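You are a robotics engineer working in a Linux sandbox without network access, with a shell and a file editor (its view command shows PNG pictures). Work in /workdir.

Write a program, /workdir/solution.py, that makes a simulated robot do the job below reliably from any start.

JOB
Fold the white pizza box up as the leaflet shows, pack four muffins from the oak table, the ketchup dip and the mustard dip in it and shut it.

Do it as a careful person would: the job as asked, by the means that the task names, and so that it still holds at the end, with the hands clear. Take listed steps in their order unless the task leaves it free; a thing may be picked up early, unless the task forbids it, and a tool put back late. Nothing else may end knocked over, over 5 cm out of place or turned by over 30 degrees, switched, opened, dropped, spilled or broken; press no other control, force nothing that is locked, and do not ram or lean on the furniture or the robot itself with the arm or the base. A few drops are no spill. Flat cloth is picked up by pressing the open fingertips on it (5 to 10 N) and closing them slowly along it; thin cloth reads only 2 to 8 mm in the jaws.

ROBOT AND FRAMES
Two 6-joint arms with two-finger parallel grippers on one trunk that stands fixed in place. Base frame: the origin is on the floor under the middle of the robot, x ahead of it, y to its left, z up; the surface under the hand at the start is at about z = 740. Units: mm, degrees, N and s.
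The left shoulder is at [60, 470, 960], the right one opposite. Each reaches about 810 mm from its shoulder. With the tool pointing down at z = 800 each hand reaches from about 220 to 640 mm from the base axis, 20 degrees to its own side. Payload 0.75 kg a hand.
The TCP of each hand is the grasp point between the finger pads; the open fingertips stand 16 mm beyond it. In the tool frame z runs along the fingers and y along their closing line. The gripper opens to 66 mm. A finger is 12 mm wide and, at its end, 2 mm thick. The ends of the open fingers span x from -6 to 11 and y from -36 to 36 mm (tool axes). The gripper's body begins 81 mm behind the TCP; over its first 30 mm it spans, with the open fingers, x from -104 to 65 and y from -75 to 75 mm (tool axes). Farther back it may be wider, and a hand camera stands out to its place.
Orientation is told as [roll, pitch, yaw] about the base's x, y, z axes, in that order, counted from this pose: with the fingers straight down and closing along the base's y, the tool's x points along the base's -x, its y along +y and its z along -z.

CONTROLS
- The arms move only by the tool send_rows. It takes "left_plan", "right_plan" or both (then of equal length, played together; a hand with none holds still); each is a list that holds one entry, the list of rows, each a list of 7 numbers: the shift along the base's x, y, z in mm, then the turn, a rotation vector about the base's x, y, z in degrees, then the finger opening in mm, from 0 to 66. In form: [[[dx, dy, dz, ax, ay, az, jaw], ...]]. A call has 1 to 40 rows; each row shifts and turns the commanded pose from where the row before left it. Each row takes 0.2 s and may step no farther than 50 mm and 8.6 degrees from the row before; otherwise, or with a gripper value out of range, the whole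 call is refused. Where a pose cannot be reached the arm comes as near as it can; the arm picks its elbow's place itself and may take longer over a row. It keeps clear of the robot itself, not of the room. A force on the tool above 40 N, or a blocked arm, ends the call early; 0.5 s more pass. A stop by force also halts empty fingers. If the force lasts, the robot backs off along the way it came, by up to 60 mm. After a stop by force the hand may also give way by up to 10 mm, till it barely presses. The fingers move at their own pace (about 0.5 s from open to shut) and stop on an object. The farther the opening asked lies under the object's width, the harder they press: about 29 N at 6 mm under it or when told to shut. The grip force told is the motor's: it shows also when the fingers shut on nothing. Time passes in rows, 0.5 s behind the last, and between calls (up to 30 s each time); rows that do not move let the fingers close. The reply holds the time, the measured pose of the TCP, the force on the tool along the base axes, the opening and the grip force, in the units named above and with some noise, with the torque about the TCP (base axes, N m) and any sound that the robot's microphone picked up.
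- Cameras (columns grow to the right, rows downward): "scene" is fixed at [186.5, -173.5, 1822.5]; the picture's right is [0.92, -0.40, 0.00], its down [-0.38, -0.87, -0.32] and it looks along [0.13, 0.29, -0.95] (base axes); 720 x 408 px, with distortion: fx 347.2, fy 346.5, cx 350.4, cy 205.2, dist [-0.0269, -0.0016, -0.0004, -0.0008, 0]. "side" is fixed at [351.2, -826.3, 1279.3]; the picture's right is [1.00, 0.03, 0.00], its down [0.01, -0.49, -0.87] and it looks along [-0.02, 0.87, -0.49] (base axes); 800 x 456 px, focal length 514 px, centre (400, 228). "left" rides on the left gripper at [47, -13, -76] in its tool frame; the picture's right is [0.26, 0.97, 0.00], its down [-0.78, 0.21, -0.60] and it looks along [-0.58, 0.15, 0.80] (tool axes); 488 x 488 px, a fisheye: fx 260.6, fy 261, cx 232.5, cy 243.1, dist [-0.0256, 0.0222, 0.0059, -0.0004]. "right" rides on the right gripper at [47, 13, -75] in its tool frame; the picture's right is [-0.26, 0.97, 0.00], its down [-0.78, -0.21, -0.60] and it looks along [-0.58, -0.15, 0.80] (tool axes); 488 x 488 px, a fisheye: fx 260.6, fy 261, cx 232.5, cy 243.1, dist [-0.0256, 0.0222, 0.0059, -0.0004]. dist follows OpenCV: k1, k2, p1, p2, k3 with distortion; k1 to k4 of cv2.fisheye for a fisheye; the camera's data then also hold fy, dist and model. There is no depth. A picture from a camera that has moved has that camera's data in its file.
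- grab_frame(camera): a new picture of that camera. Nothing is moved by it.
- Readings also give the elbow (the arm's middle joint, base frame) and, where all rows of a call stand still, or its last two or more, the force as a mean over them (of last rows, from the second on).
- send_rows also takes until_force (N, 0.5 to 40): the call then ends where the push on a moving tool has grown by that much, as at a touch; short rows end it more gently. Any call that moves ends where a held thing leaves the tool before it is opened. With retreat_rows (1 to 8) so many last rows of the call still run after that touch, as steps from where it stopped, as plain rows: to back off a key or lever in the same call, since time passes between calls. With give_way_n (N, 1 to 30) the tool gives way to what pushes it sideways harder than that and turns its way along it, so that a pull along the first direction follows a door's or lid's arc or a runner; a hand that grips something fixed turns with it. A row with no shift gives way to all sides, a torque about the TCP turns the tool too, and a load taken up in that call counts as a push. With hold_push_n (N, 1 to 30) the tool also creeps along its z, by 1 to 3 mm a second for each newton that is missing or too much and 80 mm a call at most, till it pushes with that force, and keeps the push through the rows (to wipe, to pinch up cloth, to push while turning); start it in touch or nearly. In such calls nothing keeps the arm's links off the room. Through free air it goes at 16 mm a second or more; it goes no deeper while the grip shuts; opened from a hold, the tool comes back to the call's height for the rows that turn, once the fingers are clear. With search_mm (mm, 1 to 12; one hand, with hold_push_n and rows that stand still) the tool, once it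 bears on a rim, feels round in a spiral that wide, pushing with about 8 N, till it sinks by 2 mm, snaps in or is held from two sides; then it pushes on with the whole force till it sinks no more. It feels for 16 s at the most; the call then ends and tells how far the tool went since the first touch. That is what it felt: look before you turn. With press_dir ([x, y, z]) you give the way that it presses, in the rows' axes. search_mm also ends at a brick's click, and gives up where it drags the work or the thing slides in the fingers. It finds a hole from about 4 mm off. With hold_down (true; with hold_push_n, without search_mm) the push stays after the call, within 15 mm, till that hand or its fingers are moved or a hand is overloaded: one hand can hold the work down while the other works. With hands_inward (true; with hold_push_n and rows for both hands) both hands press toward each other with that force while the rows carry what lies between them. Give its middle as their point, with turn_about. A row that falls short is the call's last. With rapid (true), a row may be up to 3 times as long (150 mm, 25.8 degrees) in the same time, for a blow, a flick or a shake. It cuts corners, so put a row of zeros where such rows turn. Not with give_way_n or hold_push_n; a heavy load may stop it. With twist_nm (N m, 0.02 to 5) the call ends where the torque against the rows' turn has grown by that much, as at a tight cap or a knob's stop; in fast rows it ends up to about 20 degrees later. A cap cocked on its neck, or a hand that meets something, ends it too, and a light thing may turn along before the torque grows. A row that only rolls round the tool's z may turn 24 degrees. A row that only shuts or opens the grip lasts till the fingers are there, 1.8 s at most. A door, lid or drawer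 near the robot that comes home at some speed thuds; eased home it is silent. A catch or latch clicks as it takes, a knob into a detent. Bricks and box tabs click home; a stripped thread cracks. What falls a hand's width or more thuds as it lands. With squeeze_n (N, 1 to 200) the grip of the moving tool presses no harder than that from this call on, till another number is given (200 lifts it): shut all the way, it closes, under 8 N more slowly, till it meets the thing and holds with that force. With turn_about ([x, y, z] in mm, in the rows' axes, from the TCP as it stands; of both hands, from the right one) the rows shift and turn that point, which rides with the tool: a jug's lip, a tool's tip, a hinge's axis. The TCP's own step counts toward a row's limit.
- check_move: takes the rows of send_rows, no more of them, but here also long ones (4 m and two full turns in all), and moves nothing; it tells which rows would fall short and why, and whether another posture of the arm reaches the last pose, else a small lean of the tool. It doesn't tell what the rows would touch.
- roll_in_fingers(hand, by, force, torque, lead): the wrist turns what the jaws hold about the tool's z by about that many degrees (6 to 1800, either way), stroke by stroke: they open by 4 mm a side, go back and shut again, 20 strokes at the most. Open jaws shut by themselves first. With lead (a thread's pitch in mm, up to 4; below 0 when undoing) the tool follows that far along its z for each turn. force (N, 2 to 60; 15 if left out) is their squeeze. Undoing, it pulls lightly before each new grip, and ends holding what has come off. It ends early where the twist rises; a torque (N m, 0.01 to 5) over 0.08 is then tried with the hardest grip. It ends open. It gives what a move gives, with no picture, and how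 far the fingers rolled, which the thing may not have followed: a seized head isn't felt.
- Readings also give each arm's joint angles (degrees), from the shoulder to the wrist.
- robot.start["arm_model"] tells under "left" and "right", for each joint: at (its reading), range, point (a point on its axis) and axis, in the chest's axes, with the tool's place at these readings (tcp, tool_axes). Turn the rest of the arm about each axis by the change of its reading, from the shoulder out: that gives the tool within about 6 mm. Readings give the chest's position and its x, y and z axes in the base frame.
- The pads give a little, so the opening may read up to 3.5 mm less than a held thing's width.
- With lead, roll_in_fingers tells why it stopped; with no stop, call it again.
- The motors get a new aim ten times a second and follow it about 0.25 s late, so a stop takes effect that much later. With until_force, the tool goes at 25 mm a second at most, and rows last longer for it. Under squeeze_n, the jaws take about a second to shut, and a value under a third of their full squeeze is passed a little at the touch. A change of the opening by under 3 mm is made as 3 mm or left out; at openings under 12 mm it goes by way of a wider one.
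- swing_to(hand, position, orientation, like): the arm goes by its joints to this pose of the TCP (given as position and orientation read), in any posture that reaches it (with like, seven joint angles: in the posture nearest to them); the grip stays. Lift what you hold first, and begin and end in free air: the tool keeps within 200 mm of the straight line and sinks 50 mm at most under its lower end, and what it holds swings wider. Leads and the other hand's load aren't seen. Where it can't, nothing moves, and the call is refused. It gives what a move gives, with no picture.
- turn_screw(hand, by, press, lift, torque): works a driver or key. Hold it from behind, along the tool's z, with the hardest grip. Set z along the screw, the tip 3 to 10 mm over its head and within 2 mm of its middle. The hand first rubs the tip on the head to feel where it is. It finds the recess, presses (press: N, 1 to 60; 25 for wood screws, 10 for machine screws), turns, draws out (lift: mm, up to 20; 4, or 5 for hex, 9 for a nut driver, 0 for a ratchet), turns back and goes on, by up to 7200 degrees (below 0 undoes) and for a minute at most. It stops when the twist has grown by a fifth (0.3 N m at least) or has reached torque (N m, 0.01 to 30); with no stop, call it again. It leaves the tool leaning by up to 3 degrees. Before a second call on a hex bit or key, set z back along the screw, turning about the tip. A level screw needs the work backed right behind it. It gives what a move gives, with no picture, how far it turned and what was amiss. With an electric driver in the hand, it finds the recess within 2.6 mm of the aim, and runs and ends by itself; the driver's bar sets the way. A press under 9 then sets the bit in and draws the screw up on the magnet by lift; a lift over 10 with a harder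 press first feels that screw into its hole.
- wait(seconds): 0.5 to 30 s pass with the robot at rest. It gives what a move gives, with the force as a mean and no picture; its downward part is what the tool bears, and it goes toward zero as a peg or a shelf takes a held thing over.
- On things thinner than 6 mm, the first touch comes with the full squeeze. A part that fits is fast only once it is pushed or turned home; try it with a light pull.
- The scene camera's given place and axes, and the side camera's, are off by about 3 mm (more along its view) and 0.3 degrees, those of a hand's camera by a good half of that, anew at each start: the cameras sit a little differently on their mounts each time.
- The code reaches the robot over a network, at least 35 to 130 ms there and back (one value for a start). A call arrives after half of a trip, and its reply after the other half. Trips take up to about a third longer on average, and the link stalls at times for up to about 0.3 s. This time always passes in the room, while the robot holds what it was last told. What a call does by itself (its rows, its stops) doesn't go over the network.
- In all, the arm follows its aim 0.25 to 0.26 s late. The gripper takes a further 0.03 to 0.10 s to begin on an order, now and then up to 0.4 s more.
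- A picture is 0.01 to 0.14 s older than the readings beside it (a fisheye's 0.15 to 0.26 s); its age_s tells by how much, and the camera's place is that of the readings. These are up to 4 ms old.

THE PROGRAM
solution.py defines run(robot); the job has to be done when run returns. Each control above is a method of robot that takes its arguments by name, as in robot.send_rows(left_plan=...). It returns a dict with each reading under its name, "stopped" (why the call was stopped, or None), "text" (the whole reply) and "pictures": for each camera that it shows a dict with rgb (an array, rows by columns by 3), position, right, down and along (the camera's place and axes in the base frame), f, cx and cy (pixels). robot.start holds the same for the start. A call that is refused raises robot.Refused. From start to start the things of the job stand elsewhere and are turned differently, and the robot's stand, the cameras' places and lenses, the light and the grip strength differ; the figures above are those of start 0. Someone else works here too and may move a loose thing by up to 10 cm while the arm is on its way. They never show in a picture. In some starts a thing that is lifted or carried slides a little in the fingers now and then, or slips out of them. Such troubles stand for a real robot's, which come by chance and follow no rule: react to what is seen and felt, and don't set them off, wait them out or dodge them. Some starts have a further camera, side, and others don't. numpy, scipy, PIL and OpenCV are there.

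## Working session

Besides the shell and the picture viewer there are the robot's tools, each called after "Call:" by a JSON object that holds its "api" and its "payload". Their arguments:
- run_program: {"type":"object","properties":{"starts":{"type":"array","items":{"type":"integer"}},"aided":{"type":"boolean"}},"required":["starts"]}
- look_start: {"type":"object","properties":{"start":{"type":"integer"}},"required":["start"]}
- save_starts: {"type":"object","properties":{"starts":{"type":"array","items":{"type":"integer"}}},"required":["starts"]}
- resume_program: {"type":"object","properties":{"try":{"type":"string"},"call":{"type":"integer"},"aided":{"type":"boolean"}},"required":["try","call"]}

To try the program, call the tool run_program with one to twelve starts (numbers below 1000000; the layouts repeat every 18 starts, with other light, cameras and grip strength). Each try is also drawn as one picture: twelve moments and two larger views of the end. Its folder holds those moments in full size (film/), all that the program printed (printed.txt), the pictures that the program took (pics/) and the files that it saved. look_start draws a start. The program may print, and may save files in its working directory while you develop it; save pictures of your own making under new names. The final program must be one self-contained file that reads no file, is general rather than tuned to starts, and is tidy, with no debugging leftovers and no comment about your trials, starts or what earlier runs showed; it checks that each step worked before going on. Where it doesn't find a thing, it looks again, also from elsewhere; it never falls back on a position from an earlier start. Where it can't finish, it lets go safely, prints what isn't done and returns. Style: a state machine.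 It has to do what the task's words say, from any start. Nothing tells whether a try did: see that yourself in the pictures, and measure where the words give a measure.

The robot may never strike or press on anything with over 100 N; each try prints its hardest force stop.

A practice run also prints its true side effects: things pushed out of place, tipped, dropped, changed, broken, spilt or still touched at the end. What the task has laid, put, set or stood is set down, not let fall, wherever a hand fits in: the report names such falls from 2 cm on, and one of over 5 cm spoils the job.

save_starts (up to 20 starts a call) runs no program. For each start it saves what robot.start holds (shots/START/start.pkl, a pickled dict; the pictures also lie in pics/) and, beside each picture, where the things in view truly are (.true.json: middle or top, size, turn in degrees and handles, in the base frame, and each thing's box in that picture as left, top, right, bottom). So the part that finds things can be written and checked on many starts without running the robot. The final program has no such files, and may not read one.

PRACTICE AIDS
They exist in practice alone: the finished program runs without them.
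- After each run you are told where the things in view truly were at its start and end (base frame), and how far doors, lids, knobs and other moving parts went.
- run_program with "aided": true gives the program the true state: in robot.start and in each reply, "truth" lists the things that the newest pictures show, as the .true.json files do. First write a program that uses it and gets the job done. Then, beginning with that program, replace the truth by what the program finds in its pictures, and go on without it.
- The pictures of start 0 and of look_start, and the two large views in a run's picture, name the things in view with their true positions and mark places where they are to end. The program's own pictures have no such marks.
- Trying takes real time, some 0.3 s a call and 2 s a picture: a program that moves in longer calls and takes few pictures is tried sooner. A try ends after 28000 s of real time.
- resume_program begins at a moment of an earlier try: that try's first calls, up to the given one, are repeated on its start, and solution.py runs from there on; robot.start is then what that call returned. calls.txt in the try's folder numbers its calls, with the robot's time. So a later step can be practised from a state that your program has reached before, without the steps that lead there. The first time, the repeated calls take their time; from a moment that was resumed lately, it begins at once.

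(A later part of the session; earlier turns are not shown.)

```bash
cd /workdir && sed -n 1,330p solution.py
```

```text
"""Fold a pizza box from its flat blank, pack four muffins and two dips in it, and shut it.

The blank's known outline calibrates both arms and all cameras. Each step then fits a hinged
model of the box to new pictures, moves in the box's frame and checks what came of it. Folded
card springs back, so most creases are bent past their place and held there till they have set.
Lengths are in mm, angles in degrees and forces in N.
"""
import re
from collections import Counter
from contextlib import suppress
from enum import Enum
from typing import NamedTuple

import numpy as np
import cv2
from scipy.ndimage import map_coordinates
from scipy.spatial.transform import Rotation

TABLE = 740.0
CARD = 3.0
FLOOR = TABLE + CARD


class Failed(Exception):
    """A step that did not work."""


def check(condition, trouble):
    if not condition:
        raise Failed(trouble)


# ---------------------------------------------------------------- geometry

def vec(*a):
    return np.array(a, float)


def unit(v):
    v = np.asarray(v, float)
    return v / np.linalg.norm(v, axis=-1, keepdims=True)


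def sind(a):
    return np.sin(np.radians(a))


def cosd(a):
    return np.cos(np.radians(a))


def atand(y, x):
    return np.degrees(np.arctan2(y, x))


def rx(a):
    return np.array([[1, 0, 0], [0, cosd(a), -sind(a)], [0, sind(a), cosd(a)]])


def ry(a):
    return np.array([[cosd(a), 0, sind(a)], [0, 1, 0], [-sind(a), 0, cosd(a)]])


def rz(a):
    return np.array([[cosd(a), -sind(a), 0], [sind(a), cosd(a), 0], [0, 0, 1]])


def turn(v):
    return cv2.Rodrigues(np.radians(np.asarray(v, float)))[0]


def turn_of(R):
    return Rotation.from_matrix(R).as_rotvec(degrees=True)


DOWN = np.diag([-1.0, 1.0, -1.0])
X, Y, UP = np.eye(3)


def robust_step(residual, x, sigma, prior, prior_sigma, rounds=3):
    """Gauss-Newton rounds on residuals with a Cauchy loss and a Gaussian prior."""
    W = np.diag(1 / np.asarray(prior_sigma, float) ** 2)
    for _ in range(rounds):
        e = residual(x)
        J = np.stack([(residual(x + d * 0.01) - e) / 0.01 for d in np.eye(len(x))], 1)
        w = 1 / (sigma ** 2 + e ** 2)
        x = x - np.linalg.solve(J.T @ (w[:, None] * J) + W, J.T @ (w * e) + W @ (x - prior))
    return x


# -------------------------------------------------------------------- arms

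HANDS = ("left", "right")
TIP = vec(4.5, 0, 15.5)                       # middle of the fingertips' ends, tool frame
JOINT_LOW = vec(-172, -100, 12, -172, 6, -172)
JOINT_HIGH = vec(172, 68, 170, 172, 122, 172)
STIFFNESS = vec(150, 250, 230, 60, 150, 30)    # N m per radian
CAL_SIGMA = vec(*[0.5] * 3, *[2.0] * 3, *[0.25] * 3, *[5.0] * 3, *[0.25] * 3, *[1.8] * 3)


def shift_between(a, b):
    """The shift and the turn of the TCP between two poses of the fingertips."""
    return np.r_[(b[0] - b[1] @ TIP) - (a[0] - a[1] @ TIP), turn_of(b[1] @ a[1].T)]


class Arm:
    """One arm: its kinematics, its calibration and the command it was last given.

    Poses are those of the fingertips' middle. `cal` holds the joints' zero
    errors, the turn and shift of the arm's foot, and those of the camera's mount.
    """

    def __init__(self, name, start):
        self.name = name
        self.sign = -1 if name == "left" else 1
        self.shoulder = vec(60, -470 * self.sign, 960)
        self.cal = np.zeros(18)
        self.jaw = 66.0
        camera = start["pictures"][name]
        self.read(start)
        self.mount_R = self.read_R.T @ camera_axes(camera)
        self.mount_p = vec(47.05, 12.3 * self.sign, -75.45) - TIP
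        self.restart(self.q)

    def read(self, reply):
        angles = reply[self.name + "_orientation"]
        self.read_R = Rotation.from_euler("xyz", angles, degrees=True).as_matrix() @ DOWN
        self.read_p = np.array(reply[self.name + "_position"]) + self.read_R @ TIP
        q = np.array(reply[self.name + "_joint angles"], float)[[0, 1, 3, 4, 5, 6]]
        fine = self.solve(self.read_p, self.read_R)
        self.q = fine if fine is not None and np.abs(fine - q).max() < 3 else q
        self.width = reply[self.name + "_width"]
        self.grip = reply[self.name + "_finger_force"]

    def restart(self, aim):
        """Take the command to be these joint angles, with no push."""
        self.aim = aim
        self.slack, self.strain, self.push = np.zeros(6), np.zeros(6), np.zeros(3)
        self.cmd = self.links(self.aim + self.lead(self.aim))[2:]

    def links(self, q):
        upper = rz(self.sign * q[0]) @ ry(q[1])
        elbow = self.shoulder + upper @ vec(60, 0, 300)
        fore = upper @ ry(q[2])
        wrist = elbow + 300 * fore[:, 2]
        R = fore @ rz(self.sign * q[3]) @ ry(q[4]) @ rz(self.sign * q[5])
        return elbow, wrist, wrist + R @ (TIP + vec(0, 0, 200)), R

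    def solve(self, p, R):
        w = p - R @ (TIP + vec(0, 0, 200)) - self.shoulder
        reach, upper, crook = np.linalg.norm(w), np.hypot(60, 300), atand(60, 300)
        if not 50 < reach < upper + 300:
            return None
        heading = atand(w[1], w[0])
        lift = np.degrees(np.arccos((upper ** 2 + reach ** 2 - 300 ** 2) / (2 * upper * reach)))
        bend = np.degrees(np.arccos((reach ** 2 - upper ** 2 - 300 ** 2) / (600 * upper)))
        q2, q3 = atand(np.hypot(w[0], w[1]), w[2]) - lift - crook, bend + crook
        M = (rz(heading) @ ry(q2 + q3)).T @ R
        return vec(self.sign * heading, q2, q3, self.sign * atand(M[1, 2], M[0, 2]),
                   np.degrees(np.arccos(np.clip(M[2, 2], -1, 1))), self.sign * atand(M[2, 1], -M[2, 0]))

    def pose(self, q=None, cal=None):
        """The true pose at these joint readings."""
        cal = self.cal if cal is None else cal
        p, R = self.links((self.q if q is None else q) + cal[:6])[2:]
        foot = turn(cal[6:9])
        return self.shoulder + foot @ (p - self.shoulder) + cal[9:12], foot @ R

    def joints(self, p, R):
        """The joint readings for a true pose, or None out of reach."""
        foot = turn(self.cal[6:9])
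        q = self.solve(self.shoulder + foot.T @ (p - self.cal[9:12] - self.shoulder), foot.T @ R)
        if q is None:
            return None
        q = q - self.cal[:6]
        return q if (q > JOINT_LOW).all() and (q < JOINT_HIGH).all() else None

    def reaches(self, p, R):
        """Whether the arm gets to a pose without stretching straight."""
        q = self.joints(p, R)
        return q is not None and q[2] > 40

    def lag(self):
        """How far the fingertips are from where they were sent."""
        return np.linalg.norm(self.pose()[0] - self.pose(self.aim)[0])

    def heading(self, p):
        return atand(p[1] - self.shoulder[1], p[0] - self.shoulder[0])

    def camera(self, q, cal=None):
        cal = self.cal if cal is None else cal
        p, R = self.pose(q, cal)
        return R @ turn(cal[12:15]) @ self.mount_R, p + R @ (self.mount_p + cal[15:18])

    def between(self, qa, qb, t):
        """Joints part of the way along a straight line, with the wrist rolling evenly."""
        q = qa + t * (qb - qa)
        (pa, Ra), (pb, Rb) = self.pose(qa), self.pose(qb)
        for _ in range(2):
            R = frame(Ra[:, 2] + t * (Rb[:, 2] - Ra[:, 2]), self.pose(q)[1][:, 1])
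            straight = self.joints(pa + t * (pb - pa), R)
            if straight is None:
                break
            q = np.r_[straight[:5], q[5]]
        return q

    def torque(self, q, force):
        """The joint torques with which the fingertips exert this force."""
        tip = self.links(q)[2]
        return np.array([(self.links(q + 0.01 * d)[2] - tip) @ force for d in np.eye(6)]) / np.radians(10)

    def lead(self, q):
        """How far the command must lie ahead of the joints to beat their friction and sag, and to push."""
        lever = np.hypot(*(self.links(q)[1] - self.shoulder)[:2]) / 400
        band = vec(0.17, 0.46 + 0.65 * lever, 0.44, 0.15, 0.2, 0.17)
        return band * self.slack + vec(0, -1.27 * lever, -0.3, 0, 0, 0) + self.strain

    def row(self, aim, jaw, push):
        """The row that takes the joints to `aim`, where the fingertips exert the force `push`."""
        strain = np.degrees(self.torque(aim, push) / STIFFNESS) if push.any() else np.zeros(6)
        self.slack = np.clip(self.slack + (aim - self.aim + 0.5 * (strain - self.strain)) / 0.15, -1, 1)
        self.aim, self.jaw, self.push, self.strain = aim, jaw, push, strain
        before, self.cmd = self.cmd, self.links(aim + self.lead(aim))[2:]
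        return np.r_[shift_between(before, self.cmd), jaw]


# ----------------------------------------------------------------- cameras

def camera_axes(picture):
    return Rotation.from_matrix(np.array([picture["right"], picture["down"], picture["along"]]).T).as_matrix()


class View:
    """A picture with the camera's model and pose."""

    def __init__(self, picture, arm=None):
        self.arm = arm
        self.rgb = cv2.GaussianBlur(np.asarray(picture["rgb"], np.float32), (0, 0), 0.7)
        self.R, self.p = camera_axes(picture), np.array(picture["position"], float)
        self.focal = vec(picture["f"], picture.get("fy", picture["f"]))
        self.centre = vec(picture["cx"], picture["cy"])
        self.dist = np.r_[picture.get("dist", []), np.zeros(5)]
        self.fisheye = picture.get("model") == "fisheye"
        self.clear = np.ones(self.rgb.shape[:2], np.float32)
        if arm:
            R = self.R @ arm.mount_R.T
            q = arm.solve(self.p - R @ arm.mount_p, R)
            self.q = q if q is not None and np.abs(q - arm.q).max() < 5 else arm.q
            self.width = arm.width
            self.place()
            self.mask_hand()

    def place(self, cal=None):
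        self.R, self.p = self.arm.camera(self.q, cal)

    def mask_hand(self):
        """Blank out the hand's own fingers and body, and the fisheye's dark corners."""
        h, w = self.clear.shape
        y, x = np.mgrid[:h, :w]
        self.clear[np.hypot(x - self.centre[0], y - self.centre[1]) > 1.08 * self.focal[0]] = 0
        self.clear[int(self.centre[1] + 0.72 * self.focal[1]):] = 0
        for side in (1, -1):
            for part in finger_parts(self.width, side):
                a, b = np.triu_indices(len(part), 1)
                t = np.linspace(0, 1, 8)[:, None, None]
                points = (part[a] * t + part[b] * (1 - t)).reshape(-1, 3)
                uv = self.project(points, self.arm.mount_R, self.arm.mount_p + self.arm.cal[15:18])
                hull = cv2.convexHull(uv.round().astype(np.int32))
                cv2.fillConvexPoly(self.clear, hull, 0)
                cv2.polylines(self.clear, [hull], True, 0, 14)

    def project(self, P, R=None, p=None):
        Q = (np.asarray(P, float) - (self.p if p is None else p)) @ (self.R if R is None else R)
        k = self.dist
        if self.fisheye:
            r = np.hypot(Q[..., 0], Q[..., 1]) + 1e-9
            t = np.arctan2(r, Q[..., 2])
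            t2 = np.minimum(t * t, 2.5)
            xy = Q[..., :2] * (t * (1 + t2 * (k[0] + t2 * (k[1] + t2 * (k[2] + t2 * k[3])))) / r)[..., None]
        else:
            x, y = np.moveaxis(Q[..., :2] / np.maximum(Q[..., 2:], 1e-3), -1, 0)
            r2 = np.minimum(x * x + y * y, 3)
            s = 1 + r2 * (k[0] + r2 * (k[1] + r2 * k[4]))
            xy = np.stack([x * s + 2 * k[2] * x * y + k[3] * (r2 + 2 * x * x),
                           y * s + k[2] * (r2 + 2 * y * y) + 2 * k[3] * x * y], -1)
        return xy * self.focal + self.centre

    def sample(self, uv):
        """Colours at these pixels, and whether each shows the room."""
        flat = np.clip(uv, -1e4, 1e4).reshape(-1, uv.shape[-2], 2).astype(np.float32)
        rgb = cv2.remap(self.rgb, flat, None, cv2.INTER_LINEAR)
        clear = cv2.remap(self.clear, flat, None, cv2.INTER_LINEAR) > 0.99
        return rgb.reshape(*uv.shape[:-1], 3), clear.reshape(uv.shape[:-1])

    def plan(self, xs, ys, z):
        """The picture as a map of the level z: rows go along x, columns along y."""
        return self.sample(self.project(np.stack(np.broadcast_arrays(xs[:, None], ys, z), -1)))


def finger_parts(width, side):
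    """Convex pieces of one finger, in the fingertip frame."""
    y = width / 2
    blade = [(-5, y - 0.5, 0), (5, y - 0.5, 0), (-5, y + 1.5, 0), (5, y + 1.5, 0), (-30, y + 5, -70),
             (26, y + 5, -70), (-30, y + 26, -70), (26, y + 26, -70), (-26, y + 26, -58), (22, y + 26, -58)]
    block = [(x, y + d, z) for x in (-30, 26) for d in (4, 26) for z in (-68, -94)]
    return [np.array(part, float) * (1, side, 1) for part in (blade, block)]


# ------------------------------------------------------------------ the box

def mirrored(half):
    return half + [(-x, y) for x, y in half[::-1]]


def cut_out():
    """The blank's panels: for each its parent, a point on its crease, the way out from there and its outline.

    The box's frame has its origin in the middle of the bottom's upper face, y toward the front wall and z up.
    """
    panels = {
        "bottom": (None, (0, 0), (0, 1), mirrored([(91.5, 96.6), (91.5, -96.6)])),
        "front": ("bottom", (0, 96.6), (0, 1), mirrored([(93.2, 153.7), (93.2, 96.6)])),
        "rim": ("front", (0, 153.7), (0, 1), mirrored([(88.9, 160.3), (88.9, 153.7)])),
        "inner": ("rim", (0, 160.3), (0, 1), mirrored([(86.1, 215.9), (88.9, 160.3)])),
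        "back": ("bottom", (0, -96.6), (0, -1), mirrored([(92, -96.6), (92, -153.4)])),
        "lid": ("back", (0, -153.4), (0, -1), mirrored([(86.8, -153.4), (86.8, -336.8)])),
        "flap": ("lid", (0, -336.8), (0, -1), mirrored([(82.2, -336.8), (70.6, -384.8)])),
    }
    tab = np.array([(33, 215.9), (33, 218.9), (67, 218.9), (67, 215.9)])
    side = np.array([(91.5, 93.6), (148.8, 93.6), (148.8, -93.6), (91.5, -93.6)])
```

```bash
cd /workdir && sed -n 330,860p solution.py
```

```text
    side = np.array([(91.5, 93.6), (148.8, 93.6), (148.8, -93.6), (91.5, -93.6)])
    ear = np.array([(94.8, 93.3), (94.8, 153.6), (136.7, 153.6), (146.8, 133.4), (146.8, 93.3)])
    wing = np.array([(86.8, -161), (98, -162.6), (106, -168), (118, -182),
                     (136, -213.6), (136, -310.8), (86.8, -329.7)])
    for s in (1, -1):
        panels["tab", s] = ("inner", (0, 215.9), (0, 1), tab * (s, 1))
        panels["side", s] = ("bottom", (91.5 * s, 0), (s, 0), side * (s, 1))
        panels["wing", s] = ("lid", (86.8 * s, 0), (s, 0), wing * (s, 1))
        for t in (1, -1):
            panels["ear", s, t] = (("side", s), (0, 93.3 * t), (0, t), ear * (s, t))
    return panels


def sides_of(outline):
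    """The two ends and the outward normal of each side of a convex outline."""
    a = np.c_[outline, np.zeros(len(outline))]
    b = np.roll(a, -1, 0)
    normal = unit(np.cross(b - a, UP))
    return a, b, normal * np.sign((a[0] - a.mean(0)) @ normal[0])


PANELS = cut_out()
SIDES = [sides_of(panel[3]) for panel in PANELS.values()]
EDGE_PANEL, EDGE_POINT, EDGE_NORMAL = map(np.array, zip(*[
    (k, a + unit(b - a) * t, normal) for k, sides in enumerate(SIDES) for a, b, normal in zip(*sides)
    for length in [np.linalg.norm(b - a)] if length > 8 for t in np.linspace(2.5, length - 2.5, int(length / 4))]))


def paleness(rgb):
    return (rgb[..., 2] + 4) / (rgb[..., 0] + 4)


def find_edges(view, uv, normal, reach):
    """Search along each pixel's normal for the step from card to the room.

    Returns where the picture would show such a step, where it does, and at which pixels.
    """
    s = np.arange(-reach - 3, reach + 3.01, 0.5)
    rgb, clear = view.sample(uv[:, None] + s[:, None] * normal[:, None])
    if not clear.any():
        return clear[:, 0], clear[:, 0], uv
    red = rgb[..., 0]
    white = rgb[..., 2] - min(np.percentile(paleness(rgb)[clear], 20), 0.6) * red

    def at(a, shift):
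        return a[:, 6 + shift:len(s) - 6 + shift]

    step = at(white, -2) - at(white, 2)
    is_edge = at(clear, -5) & at(clear, 5) & (at(white, -5) > 0.13 * at(red, -5)) & (at(white, 5) < 0.5 * at(white, -5))
    score = step * is_edge / (at(white, -5).clip(0) + 25)
    best, rows = score.argmax(1), np.arange(len(uv))
    found = (score[rows, best] > 0.15) & (best > 0) & (best < score.shape[1] - 1)
    best = np.clip(best, 1, score.shape[1] - 2)
    y0, y1, y2 = (step[rows, best + k] for k in (-1, 0, 1))
    fine = np.clip(0.5 * (y0 - y2) / np.minimum(y0 - 2 * y1 + y2, -1e-3), -1, 1)
    middle = len(s) // 2
    shown = clear[:, middle - 5] & clear[:, middle + 5] & (red[:, middle - 5] > 0.4 * np.median(red[clear]))
    return shown, found, uv + (s[6 + best] + 0.5 * fine)[:, None] * normal


class Edges(NamedTuple):
    """Points of the box's outline that one picture shows, and how many were looked for."""
    view: View
    panel: np.ndarray
    point: np.ndarray
    uv: np.ndarray
    normal: np.ndarray
    sought: int

    def errors(self, frames, *camera):
        R, t = frames
        P = np.einsum("nij,nj->ni", R[self.panel], self.point) + t[self.panel]
        return ((self.view.project(P, *camera) - self.uv) * self.normal).sum(1)


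class Box:
    """Where the box lies, as (x, y, heading), and how far each of its creases is folded."""

    def __init__(self, pose, angles=()):
        self.pose = vec(*pose)
        self.angles = dict.fromkeys(PANELS, 0.0)
        self.angles.update(angles)

    @property
    def axes(self):
        return rz(self.pose[2])

    def place(self, P):
        return np.asarray(P, float) @ self.axes.T + vec(*self.pose[:2], FLOOR)

    def local(self, P):
        return (P - vec(*self.pose[:2], FLOOR)) @ self.axes

    def varied(self, x, free):
        return Box(x[:3], {**self.angles, **dict(zip(free, x[3:]))})

    def frames(self):
        """The turn and the shift that take each panel from the flat blank to its place."""
        frames = {"bottom": (self.axes, self.place((0, 0, 0)))}
        for name, (parent, point, out, _) in list(PANELS.items())[1:]:
            R, t = frames[parent]
            pivot, bend = vec(*point, -CARD / 2), turn(self.angles[name] * vec(out[1], -out[0], 0))
            frames[name] = R @ bend, t + R @ (pivot - bend @ pivot)
        return tuple(map(np.array, zip(*frames.values())))

    def frame_of(self, name):
        return tuple(part[list(PANELS).index(name)] for part in self.frames())

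    def corners(self):
        return [sides[0] @ R.T + t for sides, R, t in zip(SIDES, *self.frames())]

    def gap(self, points):
        """How far points of the table lie outside the box, seen from above."""
        hull = cv2.convexHull(np.concatenate(self.corners())[:, :2].astype(np.float32))
        return np.array([-cv2.pointPolygonTest(hull, tuple(map(float, p)), True) for p in points])

    def edges(self, view, reach):
        """Look for the box's outline in a picture, up to `reach` mm from where it should be."""
        R, t = self.frames()
        eye = np.einsum("kij,ki->kj", R, view.p - t)
        face = np.where(eye[:, 2] > -CARD / 2, 0, -CARD)

        def on_card(Q):
            hit = np.zeros(len(Q), bool)
            for k, (a, _, normal) in enumerate(SIDES):
                ray = (Q - view.p) @ R[k]
                way = (face[k] - eye[k, 2]) / (ray[:, 2] + 1e-9)
                hit |= (way > 0) & ((eye[k] + way[:, None] * ray) @ normal.T < (a * normal).sum(1)).all(1)
            return hit

        point = EDGE_POINT + face[EDGE_PANEL, None] * UP
        P, N, T = (np.einsum("nij,nj->ni", R[EDGE_PANEL], v) for v in (point, EDGE_NORMAL, np.cross(EDGE_NORMAL, UP)))
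        P += t[EDGE_PANEL]
        pixel = np.linalg.norm(P - view.p, axis=1, keepdims=True) / view.focal[0]
        out = unit(np.cross(T, P - view.p))
        out *= pixel * np.sign((out * N).sum(1, keepdims=True))
        use = on_card(P - 2.5 * out) & ~on_card(P + 0.5 * out) & ~on_card(P + 4 * out)
        uv = view.project(P[use])
        normal = unit((view.project(P[use] + T[use]) - uv)[:, ::-1] * (1, -1) + 1e-9)
        normal *= np.sign(((view.project(P[use] + out[use]) - uv) * normal).sum(1))[:, None]
        shown, found, uv = find_edges(view, uv, normal, np.clip(round(reach / np.median(pixel)), 2, 30))
        return Edges(view, EDGE_PANEL[use][found], point[use][found], uv[found], normal[found], (shown | found).sum())

    def match(self, views, reach=2.0):
        """How many points of the outline the pictures bear out, and how many they should."""
        edges = [self.edges(view, reach) for view in views]
        return sum(len(e.uv) for e in edges), sum(e.sought for e in edges)

    def fits(self, views, share):
        found, sought = self.match(views)
        return found > max(80, share * sought)

    def score(self, views):
        found, sought = self.match(views, 3.0)
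        return found - 0.4 * sought

    def likeness(self, views):
        """How well two pictures agree on the print on the lid, if the lid is where this box has it."""
        R, t = self.frame_of("lid")
        P = np.dstack(np.broadcast_arrays(*np.mgrid[-64:65:2, -310:-179:2], -CARD)) @ R.T + t
        (a, seen), (b, also_seen) = (view.sample(view.project(P)) for view in views)
        seen &= also_seen
        a, b = (cv2.GaussianBlur(paleness(rgb), (0, 0), 1.5)[seen] for rgb in (a, b))
        return np.corrcoef(a, b)[0, 1] if seen.mean() > 0.4 else 0.0

    def fit(self, views, free=(), reaches=(14, 8, 4, 2)):
        """The box that fits the pictures best, with its pose and the angles named in `free` let loose."""
        x = guess = np.r_[self.pose, [self.angles[name] for name in free]]
        for reach in reaches:
            edges = [self.varied(x, free).edges(view, reach) for view in views]

            def errors(y):
                frames = self.varied(y, free).frames()
                return np.concatenate([e.errors(frames) for e in edges])

            x = robust_step(errors, x, max(0.5, reach / 5), guess, [10, 10, 3] + [3] * len(free))
        return self.varied(x, free)

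    def scan(self, views, names, trials):
        """The box with that one of these trial angles at the first creases named which the pictures bear out best."""
        boxes = [Box(self.pose, {**self.angles, **dict(zip(names, np.atleast_1d(trial)))}) for trial in trials]
        return max(boxes, key=lambda box: box.score(views))

    def search(self, view, turns):
        """Match the box's shape, turned by each of these angles, over the whole table in one picture."""
        cell = 6.0
        xs, ys = np.arange(-200, 1000, cell), np.arange(-800, 800, cell)
        rgb, seen = view.plan(xs, ys, FLOOR)
        pale, light = paleness(rgb), rgb.max(-1)
        ahead = seen & (xs[:, None] > 220) & (xs[:, None] < 620) & (np.abs(ys) < 450)
        wood = ahead & (pale < np.percentile(pale[ahead], 40))
        card = np.clip((pale - np.median(pale[wood]) - 0.2) / 0.12, -1, 1)
        card *= seen & (light > 0.7 * np.median(light[wood]))
        best = (-1.0, None)
        for heading in self.pose[2] + turns:
            box = Box((*self.pose[:2], heading), self.angles)
            middle, mask = box.place((0, -84, 0))[:2], np.zeros((111, 111), np.uint8)
            for P in box.corners():
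                shadow = view.p + (P - view.p) * (FLOOR - view.p[2]) / (P[:, 2:] - view.p[2])
                cv2.fillPoly(mask, [((shadow[:, :2] - middle) / cell + 55)[:, ::-1].round().astype(np.int32)], 1)
            ring = cv2.dilate(mask, np.ones((7, 7), np.uint8)) - mask
            edge = mask - cv2.erode(mask, np.ones((7, 7), np.uint8))
            template = (mask / mask.sum() + edge / edge.sum() - ring / ring.sum()).astype(np.float32)
            _, top, _, (j, i) = cv2.minMaxLoc(cv2.matchTemplate(card.astype(np.float32), template, cv2.TM_CCORR))
            if top > best[0]:
                best = (top, box.pose + vec(*(vec(xs[i + 55], ys[j + 55]) - middle), 0))
        return Box(best[1], self.angles).fit([view], reaches=(24, 15, 9, 6))


# ------------------------------------------------------------- calibration

FINGER_EDGE = np.array([(-12.7, 2.7, -20), (-0.2, -0.7, 14.4), (9.6, -0.4, 15.0), (15.9, 17.0, -20)]) - TIP


def fit_mount(views):
    """How far the hand's camera sits off its given place, from the outline of the fingertips."""
    arm, shift = views[0].arm, np.zeros(3)
    P, T = [], []
    for side in (1, -1):
        corners = (FINGER_EDGE + (0, views[0].width / 2, 0)) * (1, side, 1)
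        for k, ts in enumerate((np.linspace(0.08, 0.92, 12), np.linspace(0.2, 0.8, 6), np.linspace(0.08, 0.92, 12))):
            P += [corners[k] + (corners[k + 1] - corners[k]) * t for t in ts]
            T += [(corners[k + 1] - corners[k]) * side] * len(ts)
    P, T = np.array(P), np.array(T)
    light = np.mean([v.rgb.max(2) for v in views], 0)

    def pixels(points, x):
        return views[0].project(points, arm.mount_R, arm.mount_p + x)

    for reach in (14, 8, 4, 2):
        uv = pixels(P, shift)
        normal = unit((pixels(P + 0.01 * T, shift) - uv)[:, ::-1] * (1, -1))
        normal *= np.sign((pixels(P[14] * (1, 0, 1), shift) - uv[14]) @ normal[14])
        s = np.arange(-reach - 1, reach + 1.01, 0.25)
        line = uv[:, None] + s[:, None] * normal[:, None]
        profile = map_coordinates(light, [line[..., 1], line[..., 0]], order=1)
        rise = profile[:, 8:] - profile[:, :-8]
        edge, ok = uv + s[4 + rise.argmax(1)][:, None] * normal, rise.max(1) > 15
        shift = robust_step(lambda x: ((pixels(P, x) - edge) * normal).sum(1) * ok,
                            shift, max(0.4, reach / 5), np.zeros(3), [2.0] * 3)
    return shift


def fit_camera(view, box, reaches, turn_sigma, shift_sigma):
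    """Move one picture's camera till the box's outline fits."""
    R0, p0, x, frames = view.R, view.p, np.zeros(6), box.frames()
    for reach in reaches:
        edges = box.edges(view, reach)
        x = robust_step(lambda y: edges.errors(frames, turn(y[:3]) @ R0, p0 + y[3:]),
                        x, max(0.5, reach / 4), np.zeros(6), [turn_sigma] * 3 + [shift_sigma] * 3)
        view.R, view.p = turn(x[:3]) @ R0, p0 + x[3:]


def calibrate(arms, views, box):
    """Fit both arms' errors and the blank's pose to the hands' pictures of it. Returns the blank."""
    for view in views:
        fit_camera(view, box, (24, 16, 10, 6, 4, 2), 2.5, 8)
    mounts = [fit_mount([v for v in views if v.arm is arm]) for arm in arms]
    prior = np.concatenate([np.r_[np.zeros(15), m] for m in mounts] + [box.pose])
    sigma = np.concatenate([np.r_[CAL_SIGMA[:15], [0.3] * 3] for _ in arms] + [vec(8, 8, 1)])
    x = np.concatenate([np.r_[arm.cal[:15], m] for arm, m in zip(arms, mounts)] + [box.pose])
    for reach, noise in ((2, 8.0), (5, 2.0), (3, 1.0), (2, 0.6), (2, 0.6)):
        edges = [box.edges(view, reach) for view in views]

        def errors(y):
            cal, frames = dict(zip(arms, y[:-3].reshape(2, -1))), box.varied(y[-3:], ()).frames()
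            return np.concatenate([e.errors(frames, *e.view.arm.camera(e.view.q, cal[e.view.arm])) for e in edges])

        x = robust_step(errors, x, noise, prior, sigma / 3)
        box = box.varied(x[-3:], ())
        for arm, cal in zip(arms, x[:-3].reshape(2, -1)):
            arm.cal = cal
        for view in views:
            view.place()
    return box


# ----------------------------------------------------- muffins and dip cups

CELL = 2.0


def ring_means(image, inner, outer, sectors=1):
    """The mean of a map over each sector of a ring round every cell."""
    n = int(outer / CELL) + 1
    x, y = np.mgrid[-n:n + 1, -n:n + 1] * CELL
    ring = (np.hypot(x, y) >= inner) & (np.hypot(x, y) <= outer)
    sector = np.floor(atand(y, x) * sectors / 360) % sectors
    kernels = [(ring & (sector == k)).astype(np.float32) for k in range(sectors)]
    return np.array([cv2.filter2D(image, -1, k / k.sum()) for k in kernels])


def tints(rgb):
    """How yellow and how red each colour is."""
    total = rgb.sum(-1) + 15
    return (rgb[..., 1] - rgb[..., 2]) / total, (rgb[..., 0] - rgb[..., 1]) / total


class Item(NamedTuple):
    kind: str
    point: np.ndarray


def apart(points, items):
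    """How far points are from the nearest of these items."""
    return np.min([np.linalg.norm(points - other, axis=-1) for other in [vec(9999, 0)] + [i.point for i in items]], 0)


def find_items(view, low, high, ground=TABLE):
    """The muffins and dips that stand between two corners of the table, the plainest first."""
    xs, ys = np.arange(low[0] - 36, high[0] + 36, CELL), np.arange(low[1] - 36, high[1] + 36, CELL)
    rgb, seen = view.plan(xs, ys, ground + 27)
    yellow, red = tints(rgb)
    whole = ring_means(seen.astype(np.float32), 0, 26)[0] > 0.97
    crust = ring_means(yellow, 11, 19, 6)
    dome = np.sort(crust - ring_means(yellow, 28, 34, 6), 0)[1]
    dot = cv2.dilate(ring_means(red, 0, 4)[0], np.ones((7, 7))) - ring_means(red, 13, 20)[0]
    muffin = np.minimum(dome / 0.035, np.minimum(dot / 0.04, (crust.min(0) - 0.07) / 0.035)) + dome
    lid, light = ring_means(yellow + red, 19, 24, 6), ring_means(rgb[..., 2], 19, 24, 6).min(0)
    white = (lid.mean(0) < 0.17) & (light > 45) & (light > ring_means(rgb[..., 2], 0, 14)[0] + 20)
    hue = ring_means(yellow - red, 0, 14, 3) - ring_means(yellow - red, 19, 24)
    mustard, ketchup = hue.min(0) > 0.035, hue.max(0) < -0.05
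    dip = (ring_means(yellow + red, 0, 14, 3).min(0) - lid.max(0)) / 0.05 * (white & (mustard | ketchup))
    score = np.maximum(muffin, dip) * whole
    found = []
    while score.max() > 1:
        i, j = np.unravel_index(score.argmax(), score.shape)
        kind = "muffin" if dip[i, j] <= 1 else "mustard" if mustard[i, j] else "ketchup"
        point = centre_item(view, kind, vec(xs[i], ys[j]), ground)
        if point is not None:
            found.append(Item(kind, point))
        score[max(i - 17, 0):i + 18, max(j - 17, 0):j + 18] = 0
    return found


def centre_item(view, kind, point, ground):
    """Fit a circle to a muffin's dome or to a dip's label. Returns its middle, or None if it is no such circle."""
    radius, height = (23.5, 22.5) if kind == "muffin" else (17.0, 31.0)
    angles = np.arange(0, 360, 10.0)
    out = np.c_[cosd(angles), sind(angles)]
    for reach in (8, 4):
        r = np.arange(radius - reach - 2, radius + reach + 2.01, 0.5)
        xy = point + out[:, None] * r[:, None]
        rgb, seen = view.sample(view.project(np.dstack([xy, np.full(xy.shape[:2], ground + height)])))
        yellow, red = tints(rgb)
        inside = yellow * np.sqrt(rgb[..., 0]) if kind == "muffin" else yellow + red
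        fall = (inside[:, :-6] - inside[:, 6:]) * seen.all(1)[:, None]
        edge, x = r[3 + fall.argmax(1)], vec(0, 0, radius)
        ok = fall.max(1) > 0.25 * np.median(fall.max(1))
        x = robust_step(lambda c: (edge - out @ c[:2] - c[2]) * ok, x, 1.0, x, vec(10, 10, 2))
        point = point + x[:2]
    fits = ok & (np.abs(edge - out @ x[:2] - x[2]) < 2.5)
    return point if fits.mean() > 0.6 and abs(x[2] - radius) < 3.5 else None


# ---------------------------------------------------------------- the table

class Table:
    """Where the scene camera shows the oak top, bare or under the box and the items."""

    def __init__(self, view, box, items):
        self.corner = vec(100, -800)
        xs, ys = np.arange(self.corner[0], 900, CELL), np.arange(self.corner[1], 800, CELL)
        rgb, seen = view.plan(xs, ys, TABLE)
        ahead = seen & (np.abs(xs[:, None] - 430) < 130) & (np.abs(ys) < 450)
        oak = np.median(rgb[ahead & (paleness(rgb) < np.percentile(paleness(rgb)[ahead], 50))], 0)
        top = seen & (np.linalg.norm(unit(rgb + 1) - unit(oak), axis=-1) < 0.09) & (rgb[..., 0] > 0.5 * oak[0])
        top = top.astype(np.uint8)
        for P in box.corners():
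            outline = self.cell(P[:, :2])[:, ::-1].copy()
            cv2.fillPoly(top, [outline], 1)
            cv2.polylines(top, [outline], True, 1, int(16 / CELL))
        for item in items:
            cv2.circle(top, self.cell(item.point)[::-1].tolist(), int(45 / CELL), 1, -1)
        top = cv2.morphologyEx(top, cv2.MORPH_CLOSE, np.ones((5, 5), np.uint8))
        self.distance = cv2.distanceTransform(top, cv2.DIST_L2, 5) * CELL

    def cell(self, xy):
        return np.round((xy - self.corner) / CELL).astype(np.int32)

    def room(self, xy):
        """How far these points are from the table's edges and from whatever else stands on it."""
        return self.distance[tuple(self.cell(xy).T)]


# ------------------------------------------------------------------- motion

class Key(NamedTuple):
    """A pose of the fingertips, the jaws' opening there and the force that the fingertips exert."""
    p: np.ndarray
    R: np.ndarray
    jaw: float
    push: np.ndarray = np.zeros(3)

    def moved(self, shift):
        return self._replace(p=self.p + shift)

    def at(self, z):
        return self._replace(p=vec(*self.p[:2], z))

    def backed(self, way):
        return self.moved(-way * self.R[:, 2])

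    def opened(self, jaw):
        return self._replace(jaw=jaw)

    def pushing(self, force):
        return self._replace(push=force + np.zeros(3))


def frame(pointing, closing):
    """The tool's axes with the fingers along `pointing` and the jaws' line near `closing`."""
    z = unit(pointing)
    x = unit(np.cross(closing, z))
    return np.stack([x, np.cross(z, x), z], 1)


def tool(pointing, closing, camera):
    """The same, with the hand's camera on the side toward `camera`."""
    R = frame(pointing, closing)
    return R if R[:, 0] @ camera > 0 else R @ rz(180)


def leaning(heading, tilt):
    """The direction `tilt` degrees off straight down, toward `heading`."""
    return vec(sind(tilt) * cosd(heading), sind(tilt) * sind(heading), -cosd(tilt))


def steps(start, end, most):
    """Even steps that lead from `start` to `end`."""
    return np.linspace(start, end, int(abs(end - start) / most - 1e-6) + 2)[1:]


class Rig:
    """Both arms and the cameras, behind the robot's calls."""

    def __init__(self, robot):
        self.robot = robot
        self.arms = [Arm(name, robot.start) for name in HANDS]
        self.scene_pose = None
        self.clicks = 0

    def call(self, control, **arguments):
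        """Use one of the robot's controls. Returns why it was refused or cut short, if it was."""
        try:
            reply = getattr(self.robot, control)(**arguments)
        except self.robot.Refused as refusal:
            return str(refusal)
        for arm in self.arms:
            arm.read(reply)
        self.clicks += sum(line.count("click") for line in re.findall("heard.*", reply["text"]))
        short = re.search(".*out of reach.*", reply["text"])
        return reply["stopped"] or short and short.group()

    def look(self, arm=None):
        name = arm.name if arm else "scene"
        view = View(self.robot.grab_frame(camera=name)["pictures"][name], arm)
        if not arm and self.scene_pose:
            view.R, view.p = self.scene_pose
        return view

    def wait(self, seconds):
        self.call("wait", seconds=seconds)

    def allows(self, arm, key):
        """Whether a hand gets to a pose with room to the robot's own body, both as it truly is and as it is read."""
        if not arm.reaches(key.p, key.R):
            return False
        poses = [(p - vec(6, 0, 6), R) for p, R in (key[:2], arm.links(arm.joints(key.p, key.R))[2:])]
        rows = [[*shift_between(a, b).tolist(), 66] for a, b in zip([arm.cmd, *poses], poses)]
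        try:
            return "body" not in self.robot.check_move(**{arm.name + "_plan": [rows]})["text"]
        except self.robot.Refused:
            return False

    def swing(self, arm, key):
        """Go to a pose given outright, so that the command is known exactly from here on."""
        aim = arm.joints(key.p, key.R)
        check(aim is not None, f"the {arm.name} hand cannot reach {key.p.round()}")
        arm.restart(aim)
        p, R = arm.cmd
        if why := self.call("swing_to", hand=arm.name, position=(p - R @ TIP).tolist(),
                            orientation=Rotation.from_matrix(R @ DOWN).as_euler("xyz", degrees=True).tolist(),
                            like=np.insert(aim, 2, 0).tolist()):
            arm.restart(arm.q)
            raise Failed(why)

    def move(self, paths, speed, **options):
        """Take the fingertips in straight lines through keys, {arm: [key, ...]}, at so many mm a second."""
        aims = {arm: [] for arm in paths}
        last = {arm: (arm.aim, arm.jaw, arm.push) for arm in paths}
        for keys in zip(*paths.values()):
            goals, count = {}, 1
            for arm, key in zip(paths, keys):
                q, (q0, _, push) = arm.joints(key.p, key.R), last[arm]
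                check(q is not None, f"the {arm.name} hand cannot reach {key.p.round()}")
                goals[arm] = (q, key.jaw, key.push)
                count = max(count, np.linalg.norm(key.p - arm.pose(q0)[0]) / (0.2 * speed),
                            np.abs(q - q0).max() / min(7.0, 2 + 0.04 * speed), np.linalg.norm(key.push - push) / 4)
            for arm in paths:
                (qa, ja, fa), (qb, jb, fb) = last[arm], goals[arm]
                aims[arm] += [(arm.between(qa, qb, t), ja + t * (jb - ja), fa + t * (fb - fa))
                              for t in np.linspace(0, 1, int(np.ceil(count)) + 1)[1:]]
            last = goals
        self.play(aims, **options)

    def play(self, aims, carrying=False, **options):
        """Send joint aims, {arm: [(joints, jaw, push), ...]}, as rows."""
        rows, origins = {arm: [] for arm in aims}, []
        for index, step in enumerate(zip(*aims.values())):
            shifts = [arm.row(*aim) for arm, aim in zip(aims, step)]
            parts = int(max(max(np.linalg.norm(s[:3]) / 48, np.linalg.norm(s[3:6]) / 8.3) for s in shifts)) + 1
            origins += [index] * parts
            for arm, s in zip(aims, shifts):
                rows[arm] += [[*(s[:6] / parts).tolist(), float(np.clip(s[6], 0, 66))]] * parts
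        for done in range(0, len(origins), 40):
            plans = {arm.name + "_plan": [r[done:done + 40]] for arm, r in rows.items()}
            if why := self.call("send_rows", **plans, **options):
                for arm in aims:
                    arm.restart(arm.q)
                check("left the tool" in why and not carrying, why)
                last = origins[done + int(re.search(r"row (\d+)", why).group(1)) - 1]
                return self.play({arm: way[min(last + 1, len(way) - 1):] for arm, way in aims.items()}, **options)


# ------------------------------------------ hand poses, in the box's frame

TOUCH = 1.0                                    # the pads touch this far ahead of the fingertips
WALL = 93.3                                    # the middle of the doubled front wall
```

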